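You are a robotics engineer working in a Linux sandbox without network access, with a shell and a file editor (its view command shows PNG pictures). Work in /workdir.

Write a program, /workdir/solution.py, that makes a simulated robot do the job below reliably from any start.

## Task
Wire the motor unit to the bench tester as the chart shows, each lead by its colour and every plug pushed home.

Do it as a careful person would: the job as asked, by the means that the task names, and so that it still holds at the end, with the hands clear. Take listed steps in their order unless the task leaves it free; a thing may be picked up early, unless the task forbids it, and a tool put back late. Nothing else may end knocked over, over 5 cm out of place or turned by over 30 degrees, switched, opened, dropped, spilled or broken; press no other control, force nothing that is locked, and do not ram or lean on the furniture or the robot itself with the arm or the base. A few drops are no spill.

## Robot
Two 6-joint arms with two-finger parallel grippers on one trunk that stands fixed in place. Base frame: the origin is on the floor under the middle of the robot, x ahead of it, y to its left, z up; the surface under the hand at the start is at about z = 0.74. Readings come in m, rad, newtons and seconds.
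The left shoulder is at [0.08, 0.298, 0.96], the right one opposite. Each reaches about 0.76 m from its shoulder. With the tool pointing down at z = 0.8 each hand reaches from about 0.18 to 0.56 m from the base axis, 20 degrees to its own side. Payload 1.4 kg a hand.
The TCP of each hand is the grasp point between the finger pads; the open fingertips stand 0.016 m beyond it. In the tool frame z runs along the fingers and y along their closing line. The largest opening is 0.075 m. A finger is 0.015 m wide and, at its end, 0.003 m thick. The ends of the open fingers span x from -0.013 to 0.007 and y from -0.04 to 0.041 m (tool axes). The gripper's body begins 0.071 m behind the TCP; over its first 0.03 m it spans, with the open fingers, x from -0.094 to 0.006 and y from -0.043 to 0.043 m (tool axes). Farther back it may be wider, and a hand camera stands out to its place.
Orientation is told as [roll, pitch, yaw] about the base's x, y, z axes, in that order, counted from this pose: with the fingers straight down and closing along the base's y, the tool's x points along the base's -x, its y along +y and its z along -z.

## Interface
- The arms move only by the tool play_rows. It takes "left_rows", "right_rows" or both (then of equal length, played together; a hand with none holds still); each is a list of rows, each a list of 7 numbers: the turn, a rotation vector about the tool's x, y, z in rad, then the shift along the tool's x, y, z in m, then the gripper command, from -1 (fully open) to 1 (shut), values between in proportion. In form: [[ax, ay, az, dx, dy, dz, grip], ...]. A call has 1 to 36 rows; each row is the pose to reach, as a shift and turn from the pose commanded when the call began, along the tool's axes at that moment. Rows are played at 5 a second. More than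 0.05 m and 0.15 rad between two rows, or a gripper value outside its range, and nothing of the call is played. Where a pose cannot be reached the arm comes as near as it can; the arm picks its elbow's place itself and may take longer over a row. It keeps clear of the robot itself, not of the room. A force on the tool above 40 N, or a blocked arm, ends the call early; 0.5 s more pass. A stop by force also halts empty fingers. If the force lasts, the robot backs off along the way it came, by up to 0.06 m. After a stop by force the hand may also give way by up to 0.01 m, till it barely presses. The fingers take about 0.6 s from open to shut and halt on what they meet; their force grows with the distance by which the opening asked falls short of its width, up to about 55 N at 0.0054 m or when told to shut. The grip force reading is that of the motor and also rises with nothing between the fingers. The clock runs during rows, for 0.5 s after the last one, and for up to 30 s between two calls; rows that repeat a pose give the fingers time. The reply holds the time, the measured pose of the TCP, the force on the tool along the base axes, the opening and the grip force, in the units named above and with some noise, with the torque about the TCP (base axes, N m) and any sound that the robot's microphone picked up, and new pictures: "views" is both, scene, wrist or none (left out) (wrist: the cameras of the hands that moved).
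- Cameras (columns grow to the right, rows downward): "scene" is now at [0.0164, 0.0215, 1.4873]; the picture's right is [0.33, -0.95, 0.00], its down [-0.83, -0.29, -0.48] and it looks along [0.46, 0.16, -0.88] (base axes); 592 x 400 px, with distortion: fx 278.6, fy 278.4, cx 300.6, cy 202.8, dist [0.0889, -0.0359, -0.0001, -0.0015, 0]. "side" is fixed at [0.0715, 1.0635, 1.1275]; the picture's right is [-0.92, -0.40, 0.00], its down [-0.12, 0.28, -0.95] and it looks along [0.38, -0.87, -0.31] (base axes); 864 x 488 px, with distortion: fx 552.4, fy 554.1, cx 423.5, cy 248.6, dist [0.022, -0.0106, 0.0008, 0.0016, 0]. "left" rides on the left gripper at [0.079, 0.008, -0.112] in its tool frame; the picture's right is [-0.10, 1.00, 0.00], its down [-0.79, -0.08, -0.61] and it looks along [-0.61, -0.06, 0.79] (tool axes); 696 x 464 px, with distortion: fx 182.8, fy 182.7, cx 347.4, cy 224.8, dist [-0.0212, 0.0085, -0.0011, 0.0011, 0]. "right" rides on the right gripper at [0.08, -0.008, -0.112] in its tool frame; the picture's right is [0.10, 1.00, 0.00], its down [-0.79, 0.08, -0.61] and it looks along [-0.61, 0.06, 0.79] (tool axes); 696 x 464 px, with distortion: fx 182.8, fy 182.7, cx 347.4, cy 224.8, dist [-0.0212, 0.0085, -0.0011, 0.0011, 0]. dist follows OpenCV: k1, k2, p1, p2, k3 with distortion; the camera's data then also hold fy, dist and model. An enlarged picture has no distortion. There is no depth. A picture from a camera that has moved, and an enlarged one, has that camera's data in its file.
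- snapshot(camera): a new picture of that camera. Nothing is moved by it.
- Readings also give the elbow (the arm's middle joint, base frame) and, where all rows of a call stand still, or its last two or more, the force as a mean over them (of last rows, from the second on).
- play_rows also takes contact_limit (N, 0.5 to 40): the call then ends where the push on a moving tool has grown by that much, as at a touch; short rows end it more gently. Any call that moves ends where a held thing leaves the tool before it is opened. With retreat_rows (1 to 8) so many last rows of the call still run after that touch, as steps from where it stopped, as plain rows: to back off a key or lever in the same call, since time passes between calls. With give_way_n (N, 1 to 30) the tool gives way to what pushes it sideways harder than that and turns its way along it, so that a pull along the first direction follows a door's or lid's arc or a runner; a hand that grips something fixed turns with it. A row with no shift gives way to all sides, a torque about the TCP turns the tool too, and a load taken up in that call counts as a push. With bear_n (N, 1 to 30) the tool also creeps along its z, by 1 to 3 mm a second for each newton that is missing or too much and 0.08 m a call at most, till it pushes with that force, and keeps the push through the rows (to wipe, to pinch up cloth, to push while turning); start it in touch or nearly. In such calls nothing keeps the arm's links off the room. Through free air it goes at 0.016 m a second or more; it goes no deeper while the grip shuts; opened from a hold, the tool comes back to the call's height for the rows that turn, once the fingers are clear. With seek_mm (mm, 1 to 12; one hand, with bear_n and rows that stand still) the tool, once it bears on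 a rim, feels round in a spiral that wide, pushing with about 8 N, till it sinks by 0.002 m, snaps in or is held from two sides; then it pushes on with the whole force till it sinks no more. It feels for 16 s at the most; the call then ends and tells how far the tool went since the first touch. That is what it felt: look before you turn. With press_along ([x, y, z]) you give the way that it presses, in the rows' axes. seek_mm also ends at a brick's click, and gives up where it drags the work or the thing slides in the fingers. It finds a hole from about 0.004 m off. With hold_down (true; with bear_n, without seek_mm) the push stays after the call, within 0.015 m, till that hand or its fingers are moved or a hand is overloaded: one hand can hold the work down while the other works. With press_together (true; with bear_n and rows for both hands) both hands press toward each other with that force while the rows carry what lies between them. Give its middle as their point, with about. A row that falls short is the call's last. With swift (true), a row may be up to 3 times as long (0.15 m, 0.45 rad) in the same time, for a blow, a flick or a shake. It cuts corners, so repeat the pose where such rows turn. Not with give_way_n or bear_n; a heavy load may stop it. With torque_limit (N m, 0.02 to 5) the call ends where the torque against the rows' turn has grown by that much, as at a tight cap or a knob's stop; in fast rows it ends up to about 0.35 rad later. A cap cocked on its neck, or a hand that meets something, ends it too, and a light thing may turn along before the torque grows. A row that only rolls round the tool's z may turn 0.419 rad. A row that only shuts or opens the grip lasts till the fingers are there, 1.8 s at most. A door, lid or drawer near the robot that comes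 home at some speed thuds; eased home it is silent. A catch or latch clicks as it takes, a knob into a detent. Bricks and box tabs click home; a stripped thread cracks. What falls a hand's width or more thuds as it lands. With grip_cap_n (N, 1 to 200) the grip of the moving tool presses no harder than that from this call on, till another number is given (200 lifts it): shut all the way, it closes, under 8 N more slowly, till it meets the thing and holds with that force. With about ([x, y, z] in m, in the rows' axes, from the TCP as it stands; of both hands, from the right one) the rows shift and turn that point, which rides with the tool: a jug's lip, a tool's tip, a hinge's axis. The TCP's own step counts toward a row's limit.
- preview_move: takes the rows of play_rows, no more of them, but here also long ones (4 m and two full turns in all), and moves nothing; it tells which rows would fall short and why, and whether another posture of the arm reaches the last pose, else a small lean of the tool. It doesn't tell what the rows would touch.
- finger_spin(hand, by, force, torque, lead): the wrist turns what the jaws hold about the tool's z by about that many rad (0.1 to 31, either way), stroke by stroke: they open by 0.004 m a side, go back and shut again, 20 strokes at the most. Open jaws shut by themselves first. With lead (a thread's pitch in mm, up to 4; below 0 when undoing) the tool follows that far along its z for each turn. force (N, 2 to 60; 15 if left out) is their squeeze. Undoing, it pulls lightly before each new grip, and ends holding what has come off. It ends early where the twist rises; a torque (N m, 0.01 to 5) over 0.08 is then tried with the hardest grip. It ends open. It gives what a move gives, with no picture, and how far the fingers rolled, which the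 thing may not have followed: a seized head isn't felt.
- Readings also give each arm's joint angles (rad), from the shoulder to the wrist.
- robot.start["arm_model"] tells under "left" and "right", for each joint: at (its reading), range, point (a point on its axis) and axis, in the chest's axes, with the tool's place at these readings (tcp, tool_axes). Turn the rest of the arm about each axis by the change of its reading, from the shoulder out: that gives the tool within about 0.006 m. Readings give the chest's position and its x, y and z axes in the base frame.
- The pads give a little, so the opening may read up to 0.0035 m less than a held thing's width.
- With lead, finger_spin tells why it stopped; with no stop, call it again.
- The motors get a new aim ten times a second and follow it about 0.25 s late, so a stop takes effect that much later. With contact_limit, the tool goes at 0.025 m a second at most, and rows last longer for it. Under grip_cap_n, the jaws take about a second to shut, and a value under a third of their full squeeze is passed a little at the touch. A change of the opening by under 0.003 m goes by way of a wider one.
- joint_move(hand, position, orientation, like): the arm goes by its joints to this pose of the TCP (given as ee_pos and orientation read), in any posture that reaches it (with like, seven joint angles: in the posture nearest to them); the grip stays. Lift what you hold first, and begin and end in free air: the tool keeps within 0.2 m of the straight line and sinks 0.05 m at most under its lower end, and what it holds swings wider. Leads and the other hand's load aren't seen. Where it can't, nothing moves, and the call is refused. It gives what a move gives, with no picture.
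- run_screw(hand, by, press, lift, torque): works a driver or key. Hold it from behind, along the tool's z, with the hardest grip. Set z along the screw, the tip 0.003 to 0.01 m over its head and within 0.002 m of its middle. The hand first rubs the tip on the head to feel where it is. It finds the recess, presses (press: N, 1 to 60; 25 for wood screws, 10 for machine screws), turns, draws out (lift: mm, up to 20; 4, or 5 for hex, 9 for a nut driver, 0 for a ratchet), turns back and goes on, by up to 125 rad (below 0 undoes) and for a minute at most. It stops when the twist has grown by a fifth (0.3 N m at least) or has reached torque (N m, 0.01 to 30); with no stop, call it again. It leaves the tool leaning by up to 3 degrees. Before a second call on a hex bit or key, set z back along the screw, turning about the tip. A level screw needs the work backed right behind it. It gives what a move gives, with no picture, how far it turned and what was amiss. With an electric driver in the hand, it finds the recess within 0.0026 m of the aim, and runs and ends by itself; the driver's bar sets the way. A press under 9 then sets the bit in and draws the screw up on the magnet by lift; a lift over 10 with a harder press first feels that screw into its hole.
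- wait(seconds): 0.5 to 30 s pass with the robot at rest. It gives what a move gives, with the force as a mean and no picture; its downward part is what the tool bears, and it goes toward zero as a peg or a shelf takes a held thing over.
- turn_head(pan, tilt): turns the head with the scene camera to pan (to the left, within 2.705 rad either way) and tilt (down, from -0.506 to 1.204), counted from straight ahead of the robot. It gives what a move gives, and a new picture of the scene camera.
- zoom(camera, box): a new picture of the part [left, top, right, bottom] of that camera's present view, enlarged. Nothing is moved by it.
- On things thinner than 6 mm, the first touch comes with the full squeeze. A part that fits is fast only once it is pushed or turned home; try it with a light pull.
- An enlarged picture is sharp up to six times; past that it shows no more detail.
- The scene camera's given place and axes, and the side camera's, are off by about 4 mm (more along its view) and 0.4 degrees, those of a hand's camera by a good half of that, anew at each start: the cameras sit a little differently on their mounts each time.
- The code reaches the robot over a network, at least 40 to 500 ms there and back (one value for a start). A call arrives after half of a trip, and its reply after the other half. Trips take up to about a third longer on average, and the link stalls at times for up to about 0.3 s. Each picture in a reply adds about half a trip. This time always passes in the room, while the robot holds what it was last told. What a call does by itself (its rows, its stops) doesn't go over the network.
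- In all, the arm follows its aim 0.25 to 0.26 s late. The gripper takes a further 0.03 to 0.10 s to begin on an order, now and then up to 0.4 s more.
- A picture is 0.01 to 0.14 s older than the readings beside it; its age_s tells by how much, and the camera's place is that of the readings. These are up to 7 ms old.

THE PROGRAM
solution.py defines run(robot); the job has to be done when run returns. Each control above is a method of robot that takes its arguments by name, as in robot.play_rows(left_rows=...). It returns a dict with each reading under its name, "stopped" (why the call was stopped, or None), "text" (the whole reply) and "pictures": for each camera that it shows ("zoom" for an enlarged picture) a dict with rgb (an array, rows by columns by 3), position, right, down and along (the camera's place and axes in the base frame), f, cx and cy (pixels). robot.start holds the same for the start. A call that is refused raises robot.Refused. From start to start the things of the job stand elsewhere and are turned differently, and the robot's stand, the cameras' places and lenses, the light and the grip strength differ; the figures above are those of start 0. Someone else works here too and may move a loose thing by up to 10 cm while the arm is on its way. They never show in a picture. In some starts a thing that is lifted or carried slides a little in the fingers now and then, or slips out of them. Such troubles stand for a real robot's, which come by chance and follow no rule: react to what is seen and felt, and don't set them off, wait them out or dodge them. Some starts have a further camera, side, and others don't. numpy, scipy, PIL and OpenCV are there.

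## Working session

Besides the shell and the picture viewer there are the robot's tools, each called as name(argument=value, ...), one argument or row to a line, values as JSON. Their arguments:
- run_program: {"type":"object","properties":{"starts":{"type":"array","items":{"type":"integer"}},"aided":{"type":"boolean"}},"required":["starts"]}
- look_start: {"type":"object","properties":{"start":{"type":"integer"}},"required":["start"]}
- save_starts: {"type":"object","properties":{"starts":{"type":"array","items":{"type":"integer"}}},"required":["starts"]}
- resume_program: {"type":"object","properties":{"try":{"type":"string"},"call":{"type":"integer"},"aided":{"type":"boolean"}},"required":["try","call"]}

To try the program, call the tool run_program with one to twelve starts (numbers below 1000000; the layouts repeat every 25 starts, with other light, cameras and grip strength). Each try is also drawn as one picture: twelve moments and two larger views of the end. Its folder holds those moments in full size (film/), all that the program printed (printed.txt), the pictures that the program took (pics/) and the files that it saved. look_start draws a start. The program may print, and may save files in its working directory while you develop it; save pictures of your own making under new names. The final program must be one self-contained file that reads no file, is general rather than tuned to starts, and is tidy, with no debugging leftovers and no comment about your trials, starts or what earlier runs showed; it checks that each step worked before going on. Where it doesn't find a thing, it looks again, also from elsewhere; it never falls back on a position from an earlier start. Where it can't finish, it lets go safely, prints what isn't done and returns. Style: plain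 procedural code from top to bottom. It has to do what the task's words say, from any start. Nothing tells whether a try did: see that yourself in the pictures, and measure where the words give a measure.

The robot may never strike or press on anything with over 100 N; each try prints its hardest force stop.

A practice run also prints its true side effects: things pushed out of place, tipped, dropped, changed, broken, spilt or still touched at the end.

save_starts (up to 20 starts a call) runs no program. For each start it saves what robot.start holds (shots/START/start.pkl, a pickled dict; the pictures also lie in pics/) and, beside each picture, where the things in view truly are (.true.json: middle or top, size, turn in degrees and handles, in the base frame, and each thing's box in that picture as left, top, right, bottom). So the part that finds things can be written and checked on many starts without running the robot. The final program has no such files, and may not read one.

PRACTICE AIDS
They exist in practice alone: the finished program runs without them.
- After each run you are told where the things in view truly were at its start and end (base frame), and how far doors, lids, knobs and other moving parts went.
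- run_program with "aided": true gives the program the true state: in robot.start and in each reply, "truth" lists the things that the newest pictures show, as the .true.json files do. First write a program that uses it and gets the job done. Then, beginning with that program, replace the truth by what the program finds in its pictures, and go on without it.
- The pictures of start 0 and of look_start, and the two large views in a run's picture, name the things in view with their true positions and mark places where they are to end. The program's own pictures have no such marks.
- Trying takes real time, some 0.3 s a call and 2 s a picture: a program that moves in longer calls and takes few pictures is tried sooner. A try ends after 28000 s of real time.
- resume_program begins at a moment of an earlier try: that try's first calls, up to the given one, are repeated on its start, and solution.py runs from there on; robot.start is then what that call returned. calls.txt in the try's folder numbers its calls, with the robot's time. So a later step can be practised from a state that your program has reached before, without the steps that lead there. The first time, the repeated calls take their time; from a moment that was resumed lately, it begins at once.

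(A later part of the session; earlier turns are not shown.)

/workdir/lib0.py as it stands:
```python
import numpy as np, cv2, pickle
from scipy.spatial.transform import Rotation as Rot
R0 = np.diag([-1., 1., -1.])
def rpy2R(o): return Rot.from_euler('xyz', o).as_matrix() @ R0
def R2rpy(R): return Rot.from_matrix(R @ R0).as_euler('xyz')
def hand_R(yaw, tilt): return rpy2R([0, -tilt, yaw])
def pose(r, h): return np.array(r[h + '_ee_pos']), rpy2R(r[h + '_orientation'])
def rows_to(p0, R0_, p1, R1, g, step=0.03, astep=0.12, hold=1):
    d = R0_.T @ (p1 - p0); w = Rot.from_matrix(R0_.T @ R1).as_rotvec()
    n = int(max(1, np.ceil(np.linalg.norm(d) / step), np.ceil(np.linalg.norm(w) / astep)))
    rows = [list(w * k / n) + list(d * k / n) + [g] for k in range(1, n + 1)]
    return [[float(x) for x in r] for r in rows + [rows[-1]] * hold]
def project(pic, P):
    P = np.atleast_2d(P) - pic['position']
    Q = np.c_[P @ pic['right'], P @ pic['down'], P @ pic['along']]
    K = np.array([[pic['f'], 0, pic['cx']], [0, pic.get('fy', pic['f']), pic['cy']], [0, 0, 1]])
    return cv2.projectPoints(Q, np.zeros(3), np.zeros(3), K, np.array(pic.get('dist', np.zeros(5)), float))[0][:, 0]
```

View /workdir/runs/003_start0/film.png

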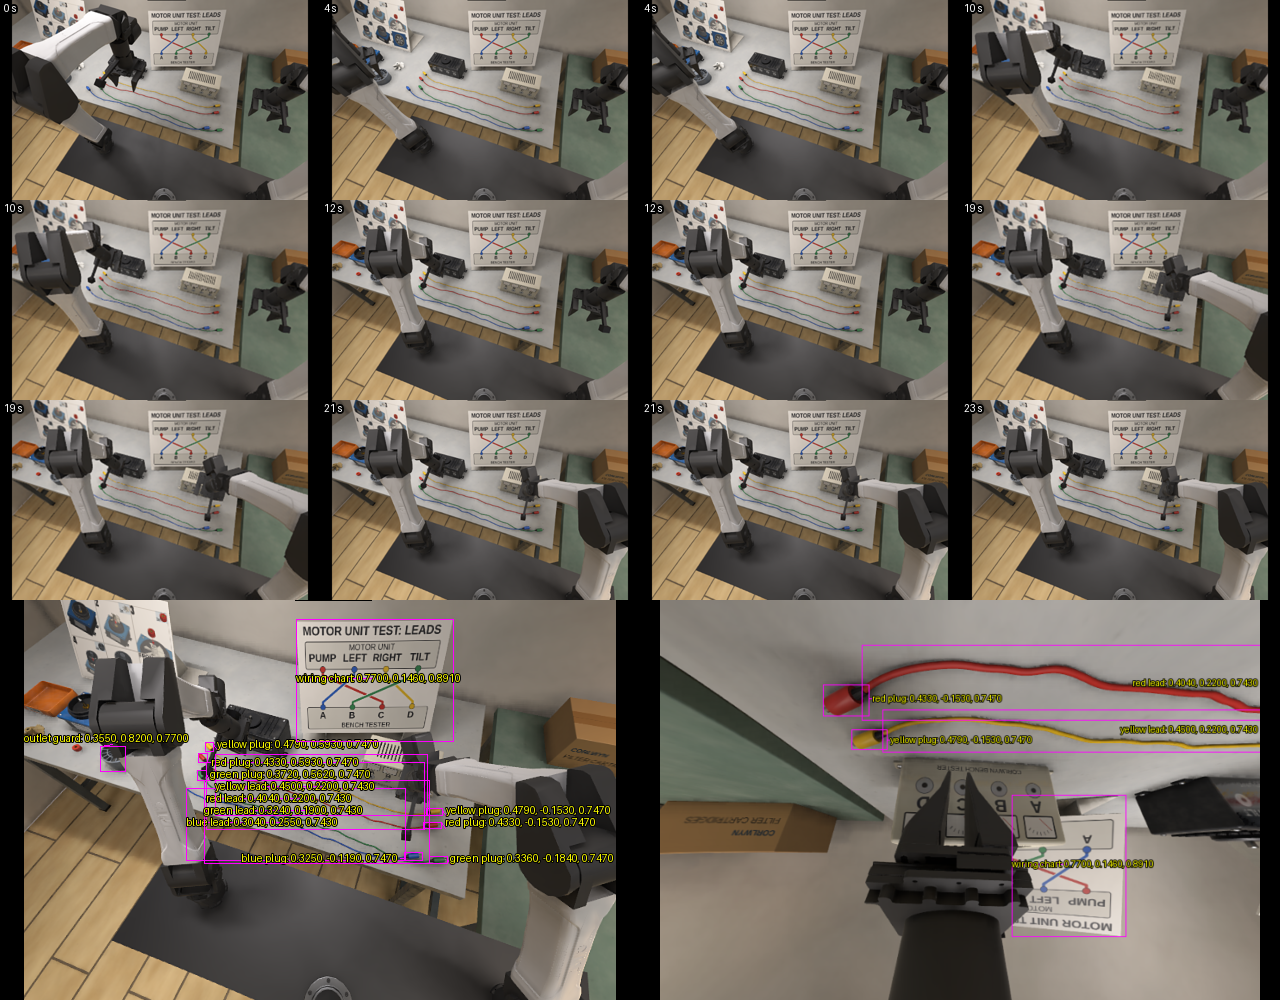

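```bash
cd /workdir; cat > mont.py <<'EOF'
import sys,cv2,numpy as np
def mont(ims,out,cols=2,w=None):
    ims=[cv2.imread(i) if isinstance(i,str) else i for i in ims]
    if w: ims=[cv2.resize(i,(w,int(i.shape[0]*w/i.shape[1])),interpolation=cv2.INTER_AREA) for i in ims]
    H=max(i.shape[0] for i in ims);W=max(i.shape[1] for i in ims)
    rows=(len(ims)+cols-1)//cols
    M=np.zeros((rows*H,cols*W,3),np.uint8)
    for k,i in enumerate(ims):
        M[k//cols*H:k//cols*H+i.shape[0],k%cols*W:k%cols*W+i.shape[1]]=i
    cv2.imwrite(out,M)
if __name__=='__main__':
    mont(sys.argv[3:],sys.argv[1],int(sys.argv[2]))
EOF
P=runs/003_start0/pics; python3 mont.py tmp/a.png 2 $P/00[3-6]_zoom.png; python3 mont.py tmp/b.png 2 $P/009_left.png $P/010_zoom.png $P/011_zoom.png $P/018_zoom.png $P/013_zoom.png $P/014_zoom.png
```

```text
(no output)
```

View /workdir/tmp/a.png

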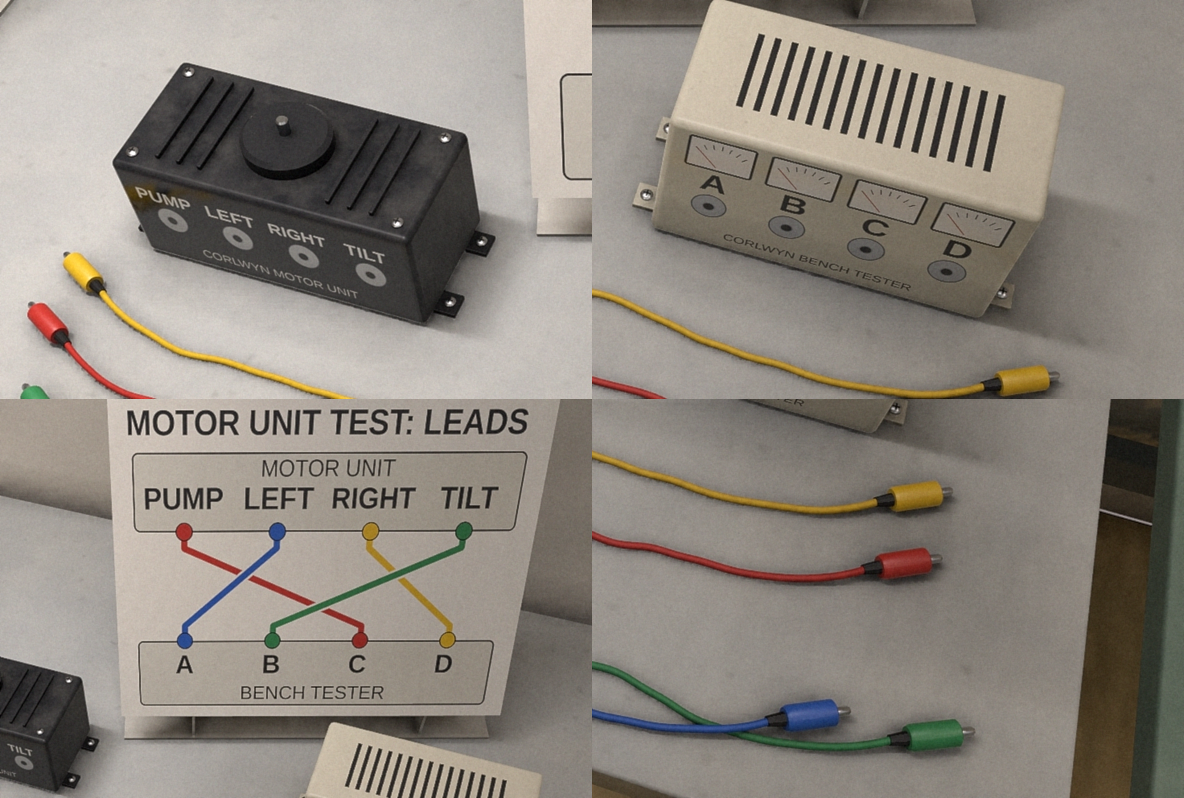

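View /workdir/tmp/b.png

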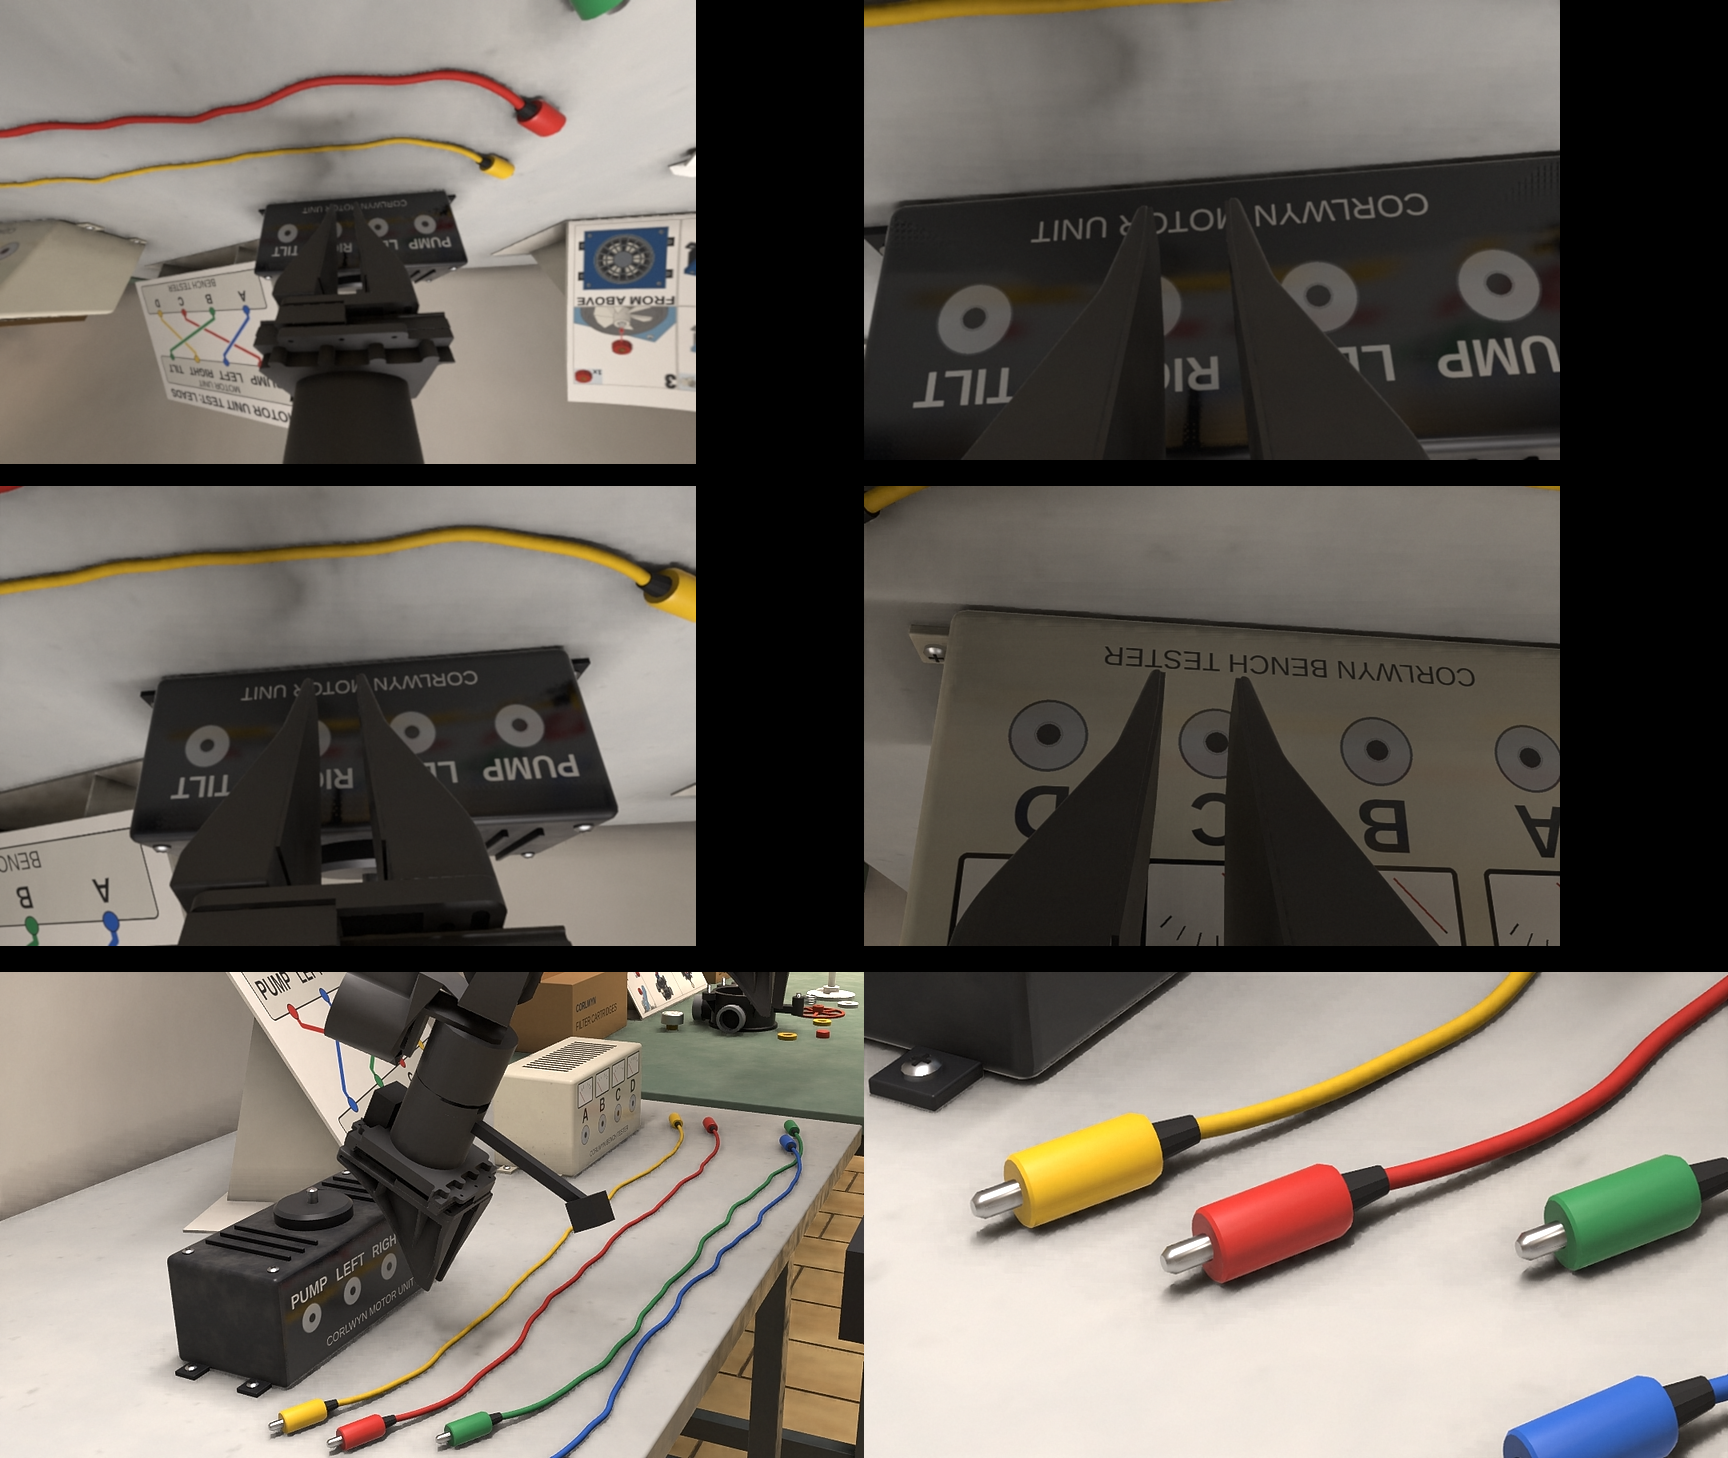

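```bash
cd /workdir; cat > meas.py <<'EOF'
from lib0 import *
import json
def load(path):
    p=json.load(open(path+'.json'))
    for k in ('position','right','down','along'): p[k]=np.array(p[k])
    p['rgb']=cv2.imread(path+'.png')[:,:,::-1].copy()
    return p
def ray(p,uv):
    K = np.array([[p['f'], 0, p['cx']], [0, p.get('fy', p['f']), p['cy']], [0, 0, 1]])
    n=cv2.undistortPoints(np.array(uv,float).reshape(-1,1,2),K,np.array(p.get('dist',np.zeros(5)),float))[:,0]
    d=n[:,:1]*p['right']+n[:,1:]*p['down']+p['along']
    return d/np.linalg.norm(d,axis=1,keepdims=True)
def tri(obs):
    A=np.zeros((3,3));b=np.zeros(3)
    for p,uv in obs:
        d=ray(p,uv)[0];M=np.eye(3)-np.outer(d,d);A+=M;b+=M@p['position']
    X=np.linalg.solve(A,b)
    return X,[np.linalg.norm(np.cross(X-p['position'],ray(p,uv)[0])) for p,uv in obs]
def onz(p,uv,z):
    d=ray(p,uv);return p['position']+d*((z-p['position'][2])/d[:,2:])
EOF
cat > t1.py <<'EOF'
from meas import *
np.set_printoptions(precision=4,suppress=True)
P='runs/003_start0/pics/'
a=load(P+'003_zoom');b=load(P+'004_zoom');s=load(P+'013_zoom');s2=load(P+'014_zoom');c=load(P+'006_zoom')
for u1,u2 in (((172,220),(311,1317-972)),((237,238),(352,1290-972)),((304,256),(388,1266-972))):
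    print(tri([(a,u1),(s,u2)]))
for u1,u2 in (((708-592,205),(585,1135-972)),((786-592,227),(602,1124-972)),((865-592,249),(618,1113-972)),((946-592,271),(633,1103-972))):
    print(tri([(b,u1),(s,u2)]))
print('motor corners',onz(a,[(157,251),(430,323)],0.74))
print('tester corners',onz(b,[(655-592,229),(985-592,318)],0.74))
print('top motor',tri([(a,(133,152)),(s,(274,1268-972))]),tri([(a,(189,72)),(s,(190,1250-972))]))
print('pin top',tri([(a,(281,119)),(s,(312,1190-972))]))
print('plug',onz(c,[(876-592,504-400),(891-592,500-400),(942-592,493-400),(953-592,491-400)],0.7475))
print('plug',onz(s2,[(1161-864,1262-972),(1210-864,1244-972),(1346-864,1194-972),(1387-864,1177-972)],0.7475))
EOF
python3 t1.py; python3 -c "
import cv2
im=cv2.imread('runs/003_start0/pics/014_zoom.png')
cv2.imwrite('tmp/a.png',cv2.resize(im[100:340,80:560],None,fx=3,fy=3,interpolation=cv2.INTER_CUBIC))"
```

```text
(array([0.5199, 0.5309, 0.779 ]), [np.float64(0.0011649051736599533), np.float64(0.0011649051736600624)])
(array([0.5199, 0.4824, 0.7788]), [np.float64(0.0009124662240526903), np.float64(0.0009124662240525906)])
(array([0.5207, 0.4337, 0.778 ]), [np.float64(0.0007235958241036338), np.float64(0.0007235958241035667)])
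(array([0.5217, 0.0456, 0.776 ]), [np.float64(0.0009627294394089271), np.float64(0.0009627294394090182)])
(array([ 0.5218, -0.0033,  0.7753]), [np.float64(0.001104801478471435), np.float64(0.0011048014784715541)])
(array([ 0.5215, -0.052 ,  0.7756]), [np.float64(0.001155838352683275), np.float64(0.0011558383526832944)])
(array([ 0.5214, -0.1009,  0.7757]), [np.float64(0.0014765454542122265), np.float64(0.0014765454542121413)])
motor corners [[0.5174 0.5543 0.74  ]
 [0.5215 0.3492 0.74  ]]
tester corners [[ 0.5194  0.0745  0.74  ]
 [ 0.5225 -0.1356  0.74  ]]
top motor (array([0.5315, 0.5507, 0.8237]), [np.float64(0.0010009968763780577), np.float64(0.0010009968763779456)]) (array([0.6076, 0.5504, 0.824 ]), [np.float64(0.0003366714760829977), np.float64(0.0003366714760830773)])
pin top (array([0.5702, 0.4581, 0.8442]), [np.float64(0.00020287296465338803), np.float64(0.0002028729646536093)])
plug [[ 0.4693 -0.1403  0.7475]
 [ 0.4749 -0.1483  0.7475]
 [ 0.4895 -0.1764  0.7475]
 [ 0.493  -0.1824  0.7475]]
plug [[0.4457 0.6165 0.7475]
 [0.4407 0.6078 0.7475]
 [0.4264 0.5829 0.7475]
 [0.4223 0.5745 0.7475]]
```

View /workdir/tmp/a.png

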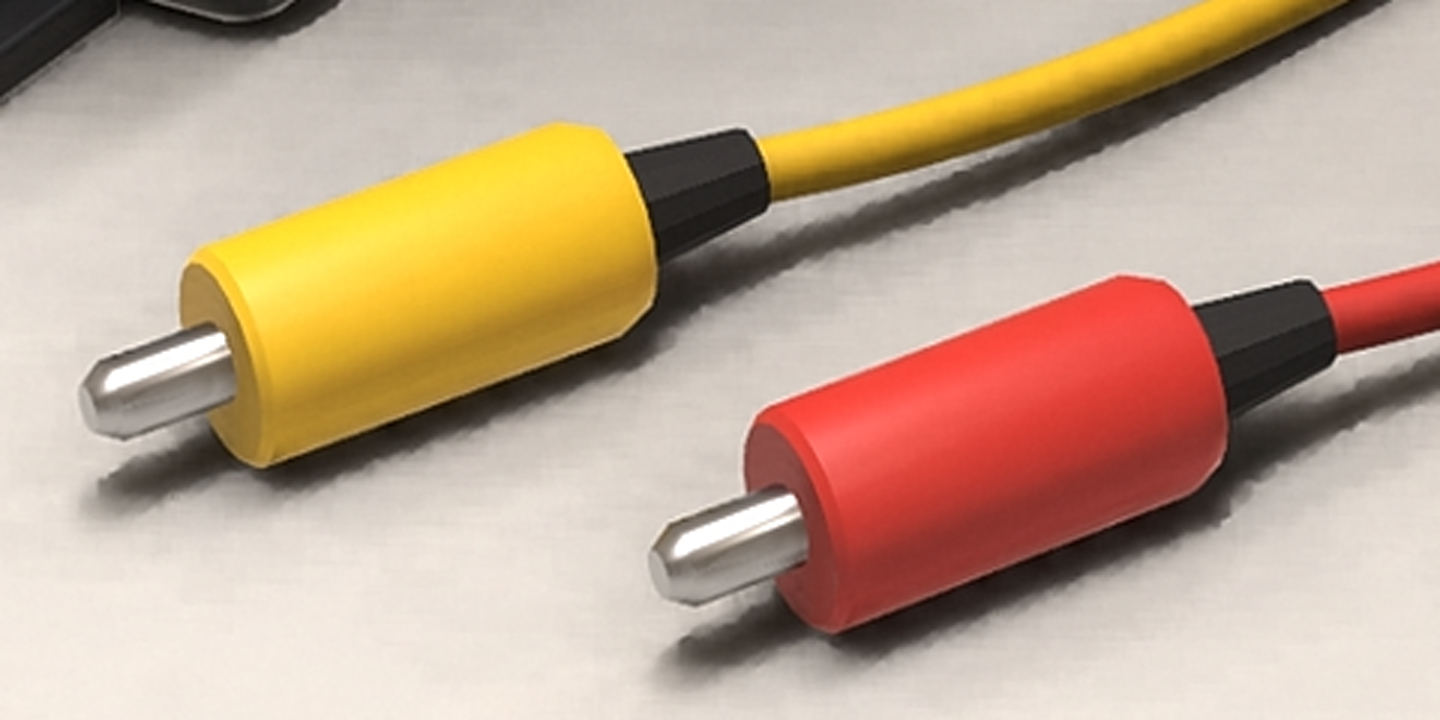

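```bash
cd /workdir; cat > kin.py <<'EOF'
from lib0 import *
from scipy.optimize import least_squares
IDX=[0,1,3,4,5,6]
def fk(m,q,chest=np.array([0,0,.96])):
    R=np.eye(3);t=np.zeros(3)
    for i in IDX:
        a=np.array(m['axis'][i]);p=np.array(m['point'][i])
        Ri=cv2.Rodrigues(a/np.linalg.norm(a)*(q[i]-m['at'][i]))[0]
        t=t+R@(p-Ri@p);R=R@Ri
    return R@m['tcp']+t+chest,R@np.array(m['tool_axes']).T
def ik(m,p,R,q0=None):
    rg=np.array(m['range'])[IDX]
    q0=np.array([0,.8,0,1.5,.5,1.57,0]) if q0 is None else np.array(q0)
    def full(x):
        q=np.zeros(7);q[IDX]=x;return q
    def f(x):
        a,B=fk(m,full(x));return np.r_[a-p,0.2*Rot.from_matrix(B@R.T).as_rotvec()]
    s=least_squares(f,np.clip(q0[IDX],rg[:,0]+1e-3,rg[:,1]-1e-3),bounds=(rg[:,0],rg[:,1]))
    return full(s.x),np.linalg.norm(s.fun),np.min(np.minimum(s.x-rg[:,0],rg[:,1]-s.x))
EOF
cat > t2.py <<'EOF'
from kin import *
import json,glob
np.set_printoptions(precision=2,suppress=True,linewidth=200)
for i in range(25):
    s=pickle.load(open(f'shots/{i}/start.pkl','rb'))
    T={}
    for f in glob.glob(f'shots/{i}/pics/*.true.json'):
        for t in json.load(open(f))['things']:
            if 'plug' in t['name']: T[(t['name'],tuple(t['centre']))]=t
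    out=[]
    for (n,c),t in sorted(T.items(),key=lambda kv:(kv[0][1][1]>0.15,-kv[0][1][0])):
        h='left' if c[1]>0.15 else 'right'
        yaw=np.radians(t['yaw']+90)
        q,e,mg=ik(s['arm_model'][h],np.array(c)+[0,0,.01],hand_R(yaw,np.radians(45)))
        out.append('%s%.2f%s'%(n[0],mg,'' if e<1e-3 else '!%.3f'%e))
        if i in(0,21): print(q)
    print(i,out)
m=s['arm_model']
for h,ys in(('left',(0.18,0.38,0.53)),('right',(0.05,-0.1,-0.3))):
    for x in (0.45,0.55):
        for y in ys: print(h,x,y,ik(m[h],np.array([x,y,0.787]),hand_R(0,np.radians(45))))
EOF
python3 t2.py
```

```text
[0.53 0.93 0.   1.46 0.8  2.36 1.63]
[0.59 0.82 0.   1.68 0.74 2.35 1.72]
[0.68 0.61 0.   2.11 0.66 2.33 1.91]
[0.85 0.71 0.   1.91 0.85 2.29 2.06]
[-0.52  0.81  0.    1.79 -0.17  1.96  0.42]
[-0.58  0.71  0.    2.01 -0.29  1.92  0.37]
[-0.61  0.56  0.    2.34 -0.5   1.86  0.3 ]
[-0.81  0.6   0.    2.26 -0.49  1.75  0.18]
0 ['y0.43', 'r0.34', 'g0.15', 'b0.00', 'y1.15', 'r1.05', 'g0.71', 'b0.80']
1 ['y0.83', 'r0.68', 'g0.46', 'b0.00!0.005', 'y0.89', 'r0.86', 'b0.86', 'g0.28']
2 ['y0.49', 'r0.40', 'g0.26', 'b0.00!0.010', 'y0.92', 'r0.73', 'g0.41', 'b0.33']
3 ['y0.79', 'r0.79', 'g0.50', 'b0.39', 'y0.94', 'r0.82', 'b0.64', 'g0.44']
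4 ['r0.78', 'y0.27', 'g0.00!0.002', 'b0.17', 'y0.98', 'g0.75', 'r0.51', 'b0.27']
5 ['y0.84', 'r0.84', 'g0.81', 'b0.64', 'y0.88', 'r0.88', 'g0.76', 'b0.59']
6 ['y0.43', 'r0.60', 'g0.62', 'b0.02', 'y0.96', 'r0.51', 'g0.56', 'b0.36']
7 ['y0.73', 'r0.68', 'g0.60', 'b0.20', 'y1.01', 'r0.86', 'g0.66', 'b0.49']
8 ['y0.49', 'r0.40', 'g0.34', 'b0.26', 'y0.92', 'r0.73', 'g0.45', 'b0.19']
9 ['y0.57', 'r0.50', 'g0.41', 'b0.12', 'y1.08', 'r0.94', 'g0.74', 'b0.57']
10 ['y0.79', 'r0.79', 'g0.72', 'b0.50', 'y0.94', 'r0.82', 'g0.61', 'b0.27']
11 ['y0.67', 'r0.60', 'g0.50', 'b0.24', 'y0.84', 'r0.64', 'g0.45', 'b0.27']
12 ['y0.79', 'r0.79', 'g0.72', 'b0.49', 'y0.94', 'r0.82', 'g0.61', 'b0.35']
13 ['y0.80', 'r0.50', 'g0.39', 'b0.32', 'y0.95', 'r0.94', 'g0.68', 'b0.39']
14 ['y0.34', 'r0.24', 'g0.02', 'b0.00!0.019', 'y1.03', 'r0.85', 'g0.69', 'b0.49']
15 ['y0.43', 'r0.34', 'g0.21', 'b0.05', 'y1.15', 'r1.05', 'g0.84', 'b0.65']
16 ['y0.66', 'r0.71', 'g0.53', 'b0.10', 'y0.95', 'r0.59', 'g0.40', 'b0.05']
17 ['y0.86', 'r0.74', 'g0.42', 'b0.60', 'r1.07', 'y0.85', 'g0.93', 'b0.54']
18 ['y0.84', 'r0.83', 'g0.64', 'b0.37', 'y0.88', 'r0.82', 'g0.61', 'b0.29']
19 ['y0.57', 'r0.50', 'g0.41', 'b0.14', 'y1.08', 'r0.94', 'g0.74', 'b0.54']
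20 ['y0.34', 'r0.24', 'g0.12', 'b0.00!0.003', 'y1.03', 'r0.85', 'g0.68', 'b0.49']
[0.42 0.72 0.   1.88 0.39 2.34 1.35]
[0.68 0.65 0.   2.02 0.62 2.34 1.79]
[0.8  0.85 0.   1.61 1.02 2.22 2.06]
[0.77 0.47 0.   2.38 0.56 2.32 1.96]
[-0.65  0.88  0.    1.67 -0.17  1.78  0.21]
[-0.45  0.57  0.    2.27 -0.35  2.06  0.56]
[-0.71  0.52  0.    2.43 -0.55  1.85  0.29]
[-0.77  0.4   0.    2.72 -0.74  1.79  0.23]
21 ['y0.71', 'g0.27', 'r0.00!0.025', 'b0.10', 'r1.18', 'y0.78', 'g0.63', 'b0.34']
22 ['y0.87', 'r0.71', 'g0.50', 'b0.33', 'y0.79', 'r0.59', 'g0.35', 'b0.09']
23 ['y0.49', 'r0.40', 'g0.29', 'b0.19', 'y0.92', 'r0.73', 'g0.55', 'b0.28']
24 ['y0.73', 'r0.68', 'g0.60', 'b0.50', 'y1.01', 'r0.86', 'g0.66', 'b0.40']
left 0.45 0.18 (array([ 0.38,  0.45,  0.  ,  2.34, -0.39,  1.83,  0.27]), np.float64(4.838087021880221e-09), np.float64(0.7171984435525469))
left 0.45 0.38 (array([-0.26,  0.42,  0.  ,  2.4 , -0.44,  1.39, -0.18]), np.float64(1.503183140042231e-08), np.float64(0.657180761421031))
left 0.45 0.53 (array([-0.65,  0.58,  0.  ,  2.06, -0.18,  1.13, -0.49]), np.float64(1.224937346249764e-08), np.float64(0.9921309742392115))
left 0.55 0.18 (array([ 0.29,  0.69,  0.  ,  1.89, -0.2 ,  1.77,  0.21]), np.float64(7.419579237895274e-10), np.float64(1.1673887158360512))
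left 0.55 0.38 (array([-0.2 ,  0.66,  0.  ,  1.94, -0.24,  1.43, -0.14]), np.float64(1.619329569204257e-09), np.float64(1.1140865710444963))
left 0.55 0.53 (array([-0.52,  0.82,  0.  ,  1.63, -0.02,  1.21, -0.38]), np.float64(2.4334153213241155e-10), np.float64(1.1781291229503812))
right 0.45 0.05 (array([0.86, 0.82, 0.  , 1.58, 0.15, 2.13, 0.68]), np.float64(7.531763493250647e-13), np.float64(0.9724905374656276))
right 0.45 -0.1 (array([ 0.58,  0.54,  0.  ,  2.15, -0.24,  1.97,  0.44]), np.float64(7.697102418177609e-10), np.float64(0.9015310930884208))
right 0.45 -0.3 (array([-0.  ,  0.39,  0.  ,  2.45, -0.48,  1.57, -0.  ]), np.float64(2.7981011129830544e-08), np.float64(0.6075051652560308))
right 0.55 0.05 (array([0.71, 1.08, 0.  , 1.09, 0.32, 2.05, 0.55]), np.float64(1.325108681182612e-11), np.float64(0.9750620788269055))
right 0.55 -0.1 (array([ 0.46,  0.77,  0.  ,  1.72, -0.08,  1.89,  0.34]), np.float64(3.512323137163999e-10), np.float64(1.2166674146534235))
right 0.55 -0.3 (array([-0.  ,  0.64,  0.  ,  1.98, -0.27,  1.57, -0.  ]), np.float64(3.873914653741651e-09), np.float64(1.0709574115248361))
```

```bash
cd /workdir; cat > exh.py <<'EOF'
LOG=[]
st={}
def call(name,**k):
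    r=getattr(st['robot'],name)(**k)
    LOG.append((name,k,r))
    if 'left_ee_pos' in r:
        st['r']=r
        h=st.get('h','left')
        print(len(LOG),name,{a:b for a,b in k.items() if 'rows' not in a},'stop',r['stopped'],'|',*[r[h+'_'+x] for x in('ee_pos','orientation','force','torque','grip_width','grip_force')])
        extra=[l for l in r['text'].split('\n') if not l.startswith(('time','left','right','chest','head'))]
        if extra: print('    ',extra)
    else: print(len(LOG),name,k,r['text'][:300])
    return r
def go(h,p,R,g=-1,step=0.03,hold=1,**k):
    st['h']=h
    p0,Rr=pose(st['r'],h)
    return call('play_rows',**{h+'_rows':rows_to(p0,Rr,np.array(p),R,g,step=step,hold=hold)},**k)
def rel(h,d,g,n=1,hold=1,w=(0,0,0),**k):
    st['h']=h
    p0,Rr=pose(st['r'],h)
    d=Rr.T@np.array(d,float); w=Rr.T@np.array(w,float)
    rows=[[float(x) for x in np.r_[w*i/n,d*i/n,g]] for i in range(1,n+1)]
    return call('play_rows',**{h+'_rows':rows+[rows[-1]]*hold},**k)
def zoom_at(cam,P,w,pic):
    u,v=project(pic,P)[0]; H,W=pic['rgb'].shape[:2]; h=w*H/W
    u=np.clip(u,w,W-w);v=np.clip(v,h,H-h)
    return call('zoom',camera=cam,box=[int(u-w),int(v-h),int(u+w),int(v+h)])
def begin(robot):
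    st['robot']=robot;st['r']=robot.start
def save(): pickle.dump(LOG,open('log.pkl','wb'))
EOF
cat > ex2.py <<'EOF'
def run(robot):
    begin(robot)
    side=robot.start['pictures']['side']
    P=np.array([0.33,0.5,1.0])
    y=side['position']-P; y/=np.linalg.norm(y)
    z=np.array([0,0,-1.]); z-=y*(y@z); z/=np.linalg.norm(z)
    R=np.c_[np.cross(y,z),y,z]
    go('left',P,R,g=0.6)
    zoom_at('side',P-0.04*z-0.01*R[:,0],130,side)
    zoom_at('side',P,72,side)
    R2=np.c_[y,np.cross(z,y),z]
    go('left',P,R2,g=0.6)
    zoom_at('side',P-0.04*z,130,side)
    T=np.radians(45)
    yaw=np.radians(62);d=np.array([np.cos(yaw),np.sin(yaw),0])
    c=np.array([0.433,0.593,0.7475])
    go('left',c-0.03*d+[0,0,0.10],hand_R(yaw,T),g=0.1)
    go('left',c-0.02*d+[0,0,0.05],hand_R(yaw,T),g=0.1,views='wrist')
    call('zoom',camera='left',box=[260,130,440,250])
    zoom_at('side',c+[0,0,0.03],130,side)
    save()
EOF
cat lib0.py exh.py ex2.py > solution.py
```

```text
(no output)
```

run_program(
  starts=[0],
  aided=true,
)

```text
start 0: the program ran to its end; ended at 18 s after 9 calls; force stops 0; side effects: none; picture: runs/004_start0/film.png
truly, at the start (base frame, m): red lead middle [0.404, 0.22, 0.743]; red plug middle [0.433, 0.593, 0.747], turned -28.0 degrees; red plug middle [0.433, -0.153, 0.747], turned -152.0 degrees; blue lead middle [0.304, 0.255, 0.743]; blue plug middle [0.341, 0.627, 0.747], turned -29.0 degrees; blue plug middle [0.325, -0.119, 0.747], turned -152.0 degrees; yellow lead middle [0.45, 0.22, 0.743]; yellow plug middle [0.479, 0.593, 0.747], turned -28.0 degrees; yellow plug middle [0.479, -0.153, 0.747], turned -152.0 degrees; green lead middle [0.324, 0.19, 0.743]; green plug middle [0.372, 0.562, 0.747], turned -31.0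 degrees; green plug middle [0.336, -0.184, 0.747], turned -155.0 degrees
truly, at the end (base frame, m): red lead middle [0.404, 0.22, 0.743]; red plug middle [0.433, 0.593, 0.747], turned -28.0 degrees; red plug middle [0.433, -0.153, 0.747], turned -152.0 degrees; blue lead middle [0.304, 0.255, 0.743]; blue plug middle [0.341, 0.627, 0.747], turned -29.0 degrees; blue plug middle [0.325, -0.119, 0.747], turned -152.0 degrees; yellow lead middle [0.45, 0.22, 0.743]; yellow plug middle [0.479, 0.593, 0.747], turned -28.0 degrees; yellow plug middle [0.479, -0.153, 0.747], turned -152.0 degrees; green lead middle [0.324, 0.19, 0.743]; green plug middle [0.372, 0.562, 0.747], turned -31.0 degrees; green plug middle [0.336, -0.184, 0.747], turned -155.0 degrees; new impeller middle [0.48, 0.79, 0.752], turned -80.0 degrees; outlet guard middle [0.355, 0.82, 0.77], turned -90.0 degrees
1 play_rows {} stop None | [0.3325, 0.5011, 1.0018] [0.202, -0.005, 0.431] [-4.5, -2.4, -1.9] [-0.02, -0.06, 0.02] 0.0154 0.1
2 zoom {'camera': 'side', 'box': [274, 78, 534, 225]} 3.32 times; it has an f, cx and cy of its own
3 zoom {'camera': 'side', 'box': [341, 146, 485, 228]} 5.95 times; it has an f, cx and cy of its own
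4 play_rows {} stop None | [0.3274, 0.4982, 0.9973] [-0.009, 0.199, -1.14] [1.5, 1.8, -0.3] [-0.03, -0.01, 0.02] 0.0154 0.0
5 zoom {'camera': 'side', 'box': [283, 78, 543, 225]} 3.32 times; it has an f, cx and cy of its own
6 play_rows {} stop None | [0.4196, 0.5665, 0.8495] [0.004, -0.784, 1.068] [-2.8, -0.6, 2.4] [-0.05, 0.04, -0.08] 0.0333 0.1
7 play_rows {'views': 'wrist'} stop None | [0.4252, 0.5749, 0.7978] [-0.005, -0.787, 1.087] [-2.2, -1.6, 2.2] [0.0, 0.02, -0.06] 0.0333 0.0
8 zoom {'camera': 'left', 'box': [260, 130, 440, 250]} 3.80 times; it has an f, cx and cy of its own
9 zoom {'camera': 'side', 'box': [173, 307, 433, 453]} 3.33 times; it has an f, cx and cy of its own
```

```bash
cd /workdir; P=runs/004_start0/pics; ls $P/*zoom.png; python3 mont.py tmp/a.png 2 $P/*_zoom.png $(ls $P/*_left.png|tail -1)
```

```text
runs/004_start0/pics/002_zoom.png
runs/004_start0/pics/003_zoom.png
runs/004_start0/pics/006_zoom.png
runs/004_start0/pics/010_zoom.png
runs/004_start0/pics/011_zoom.png
```

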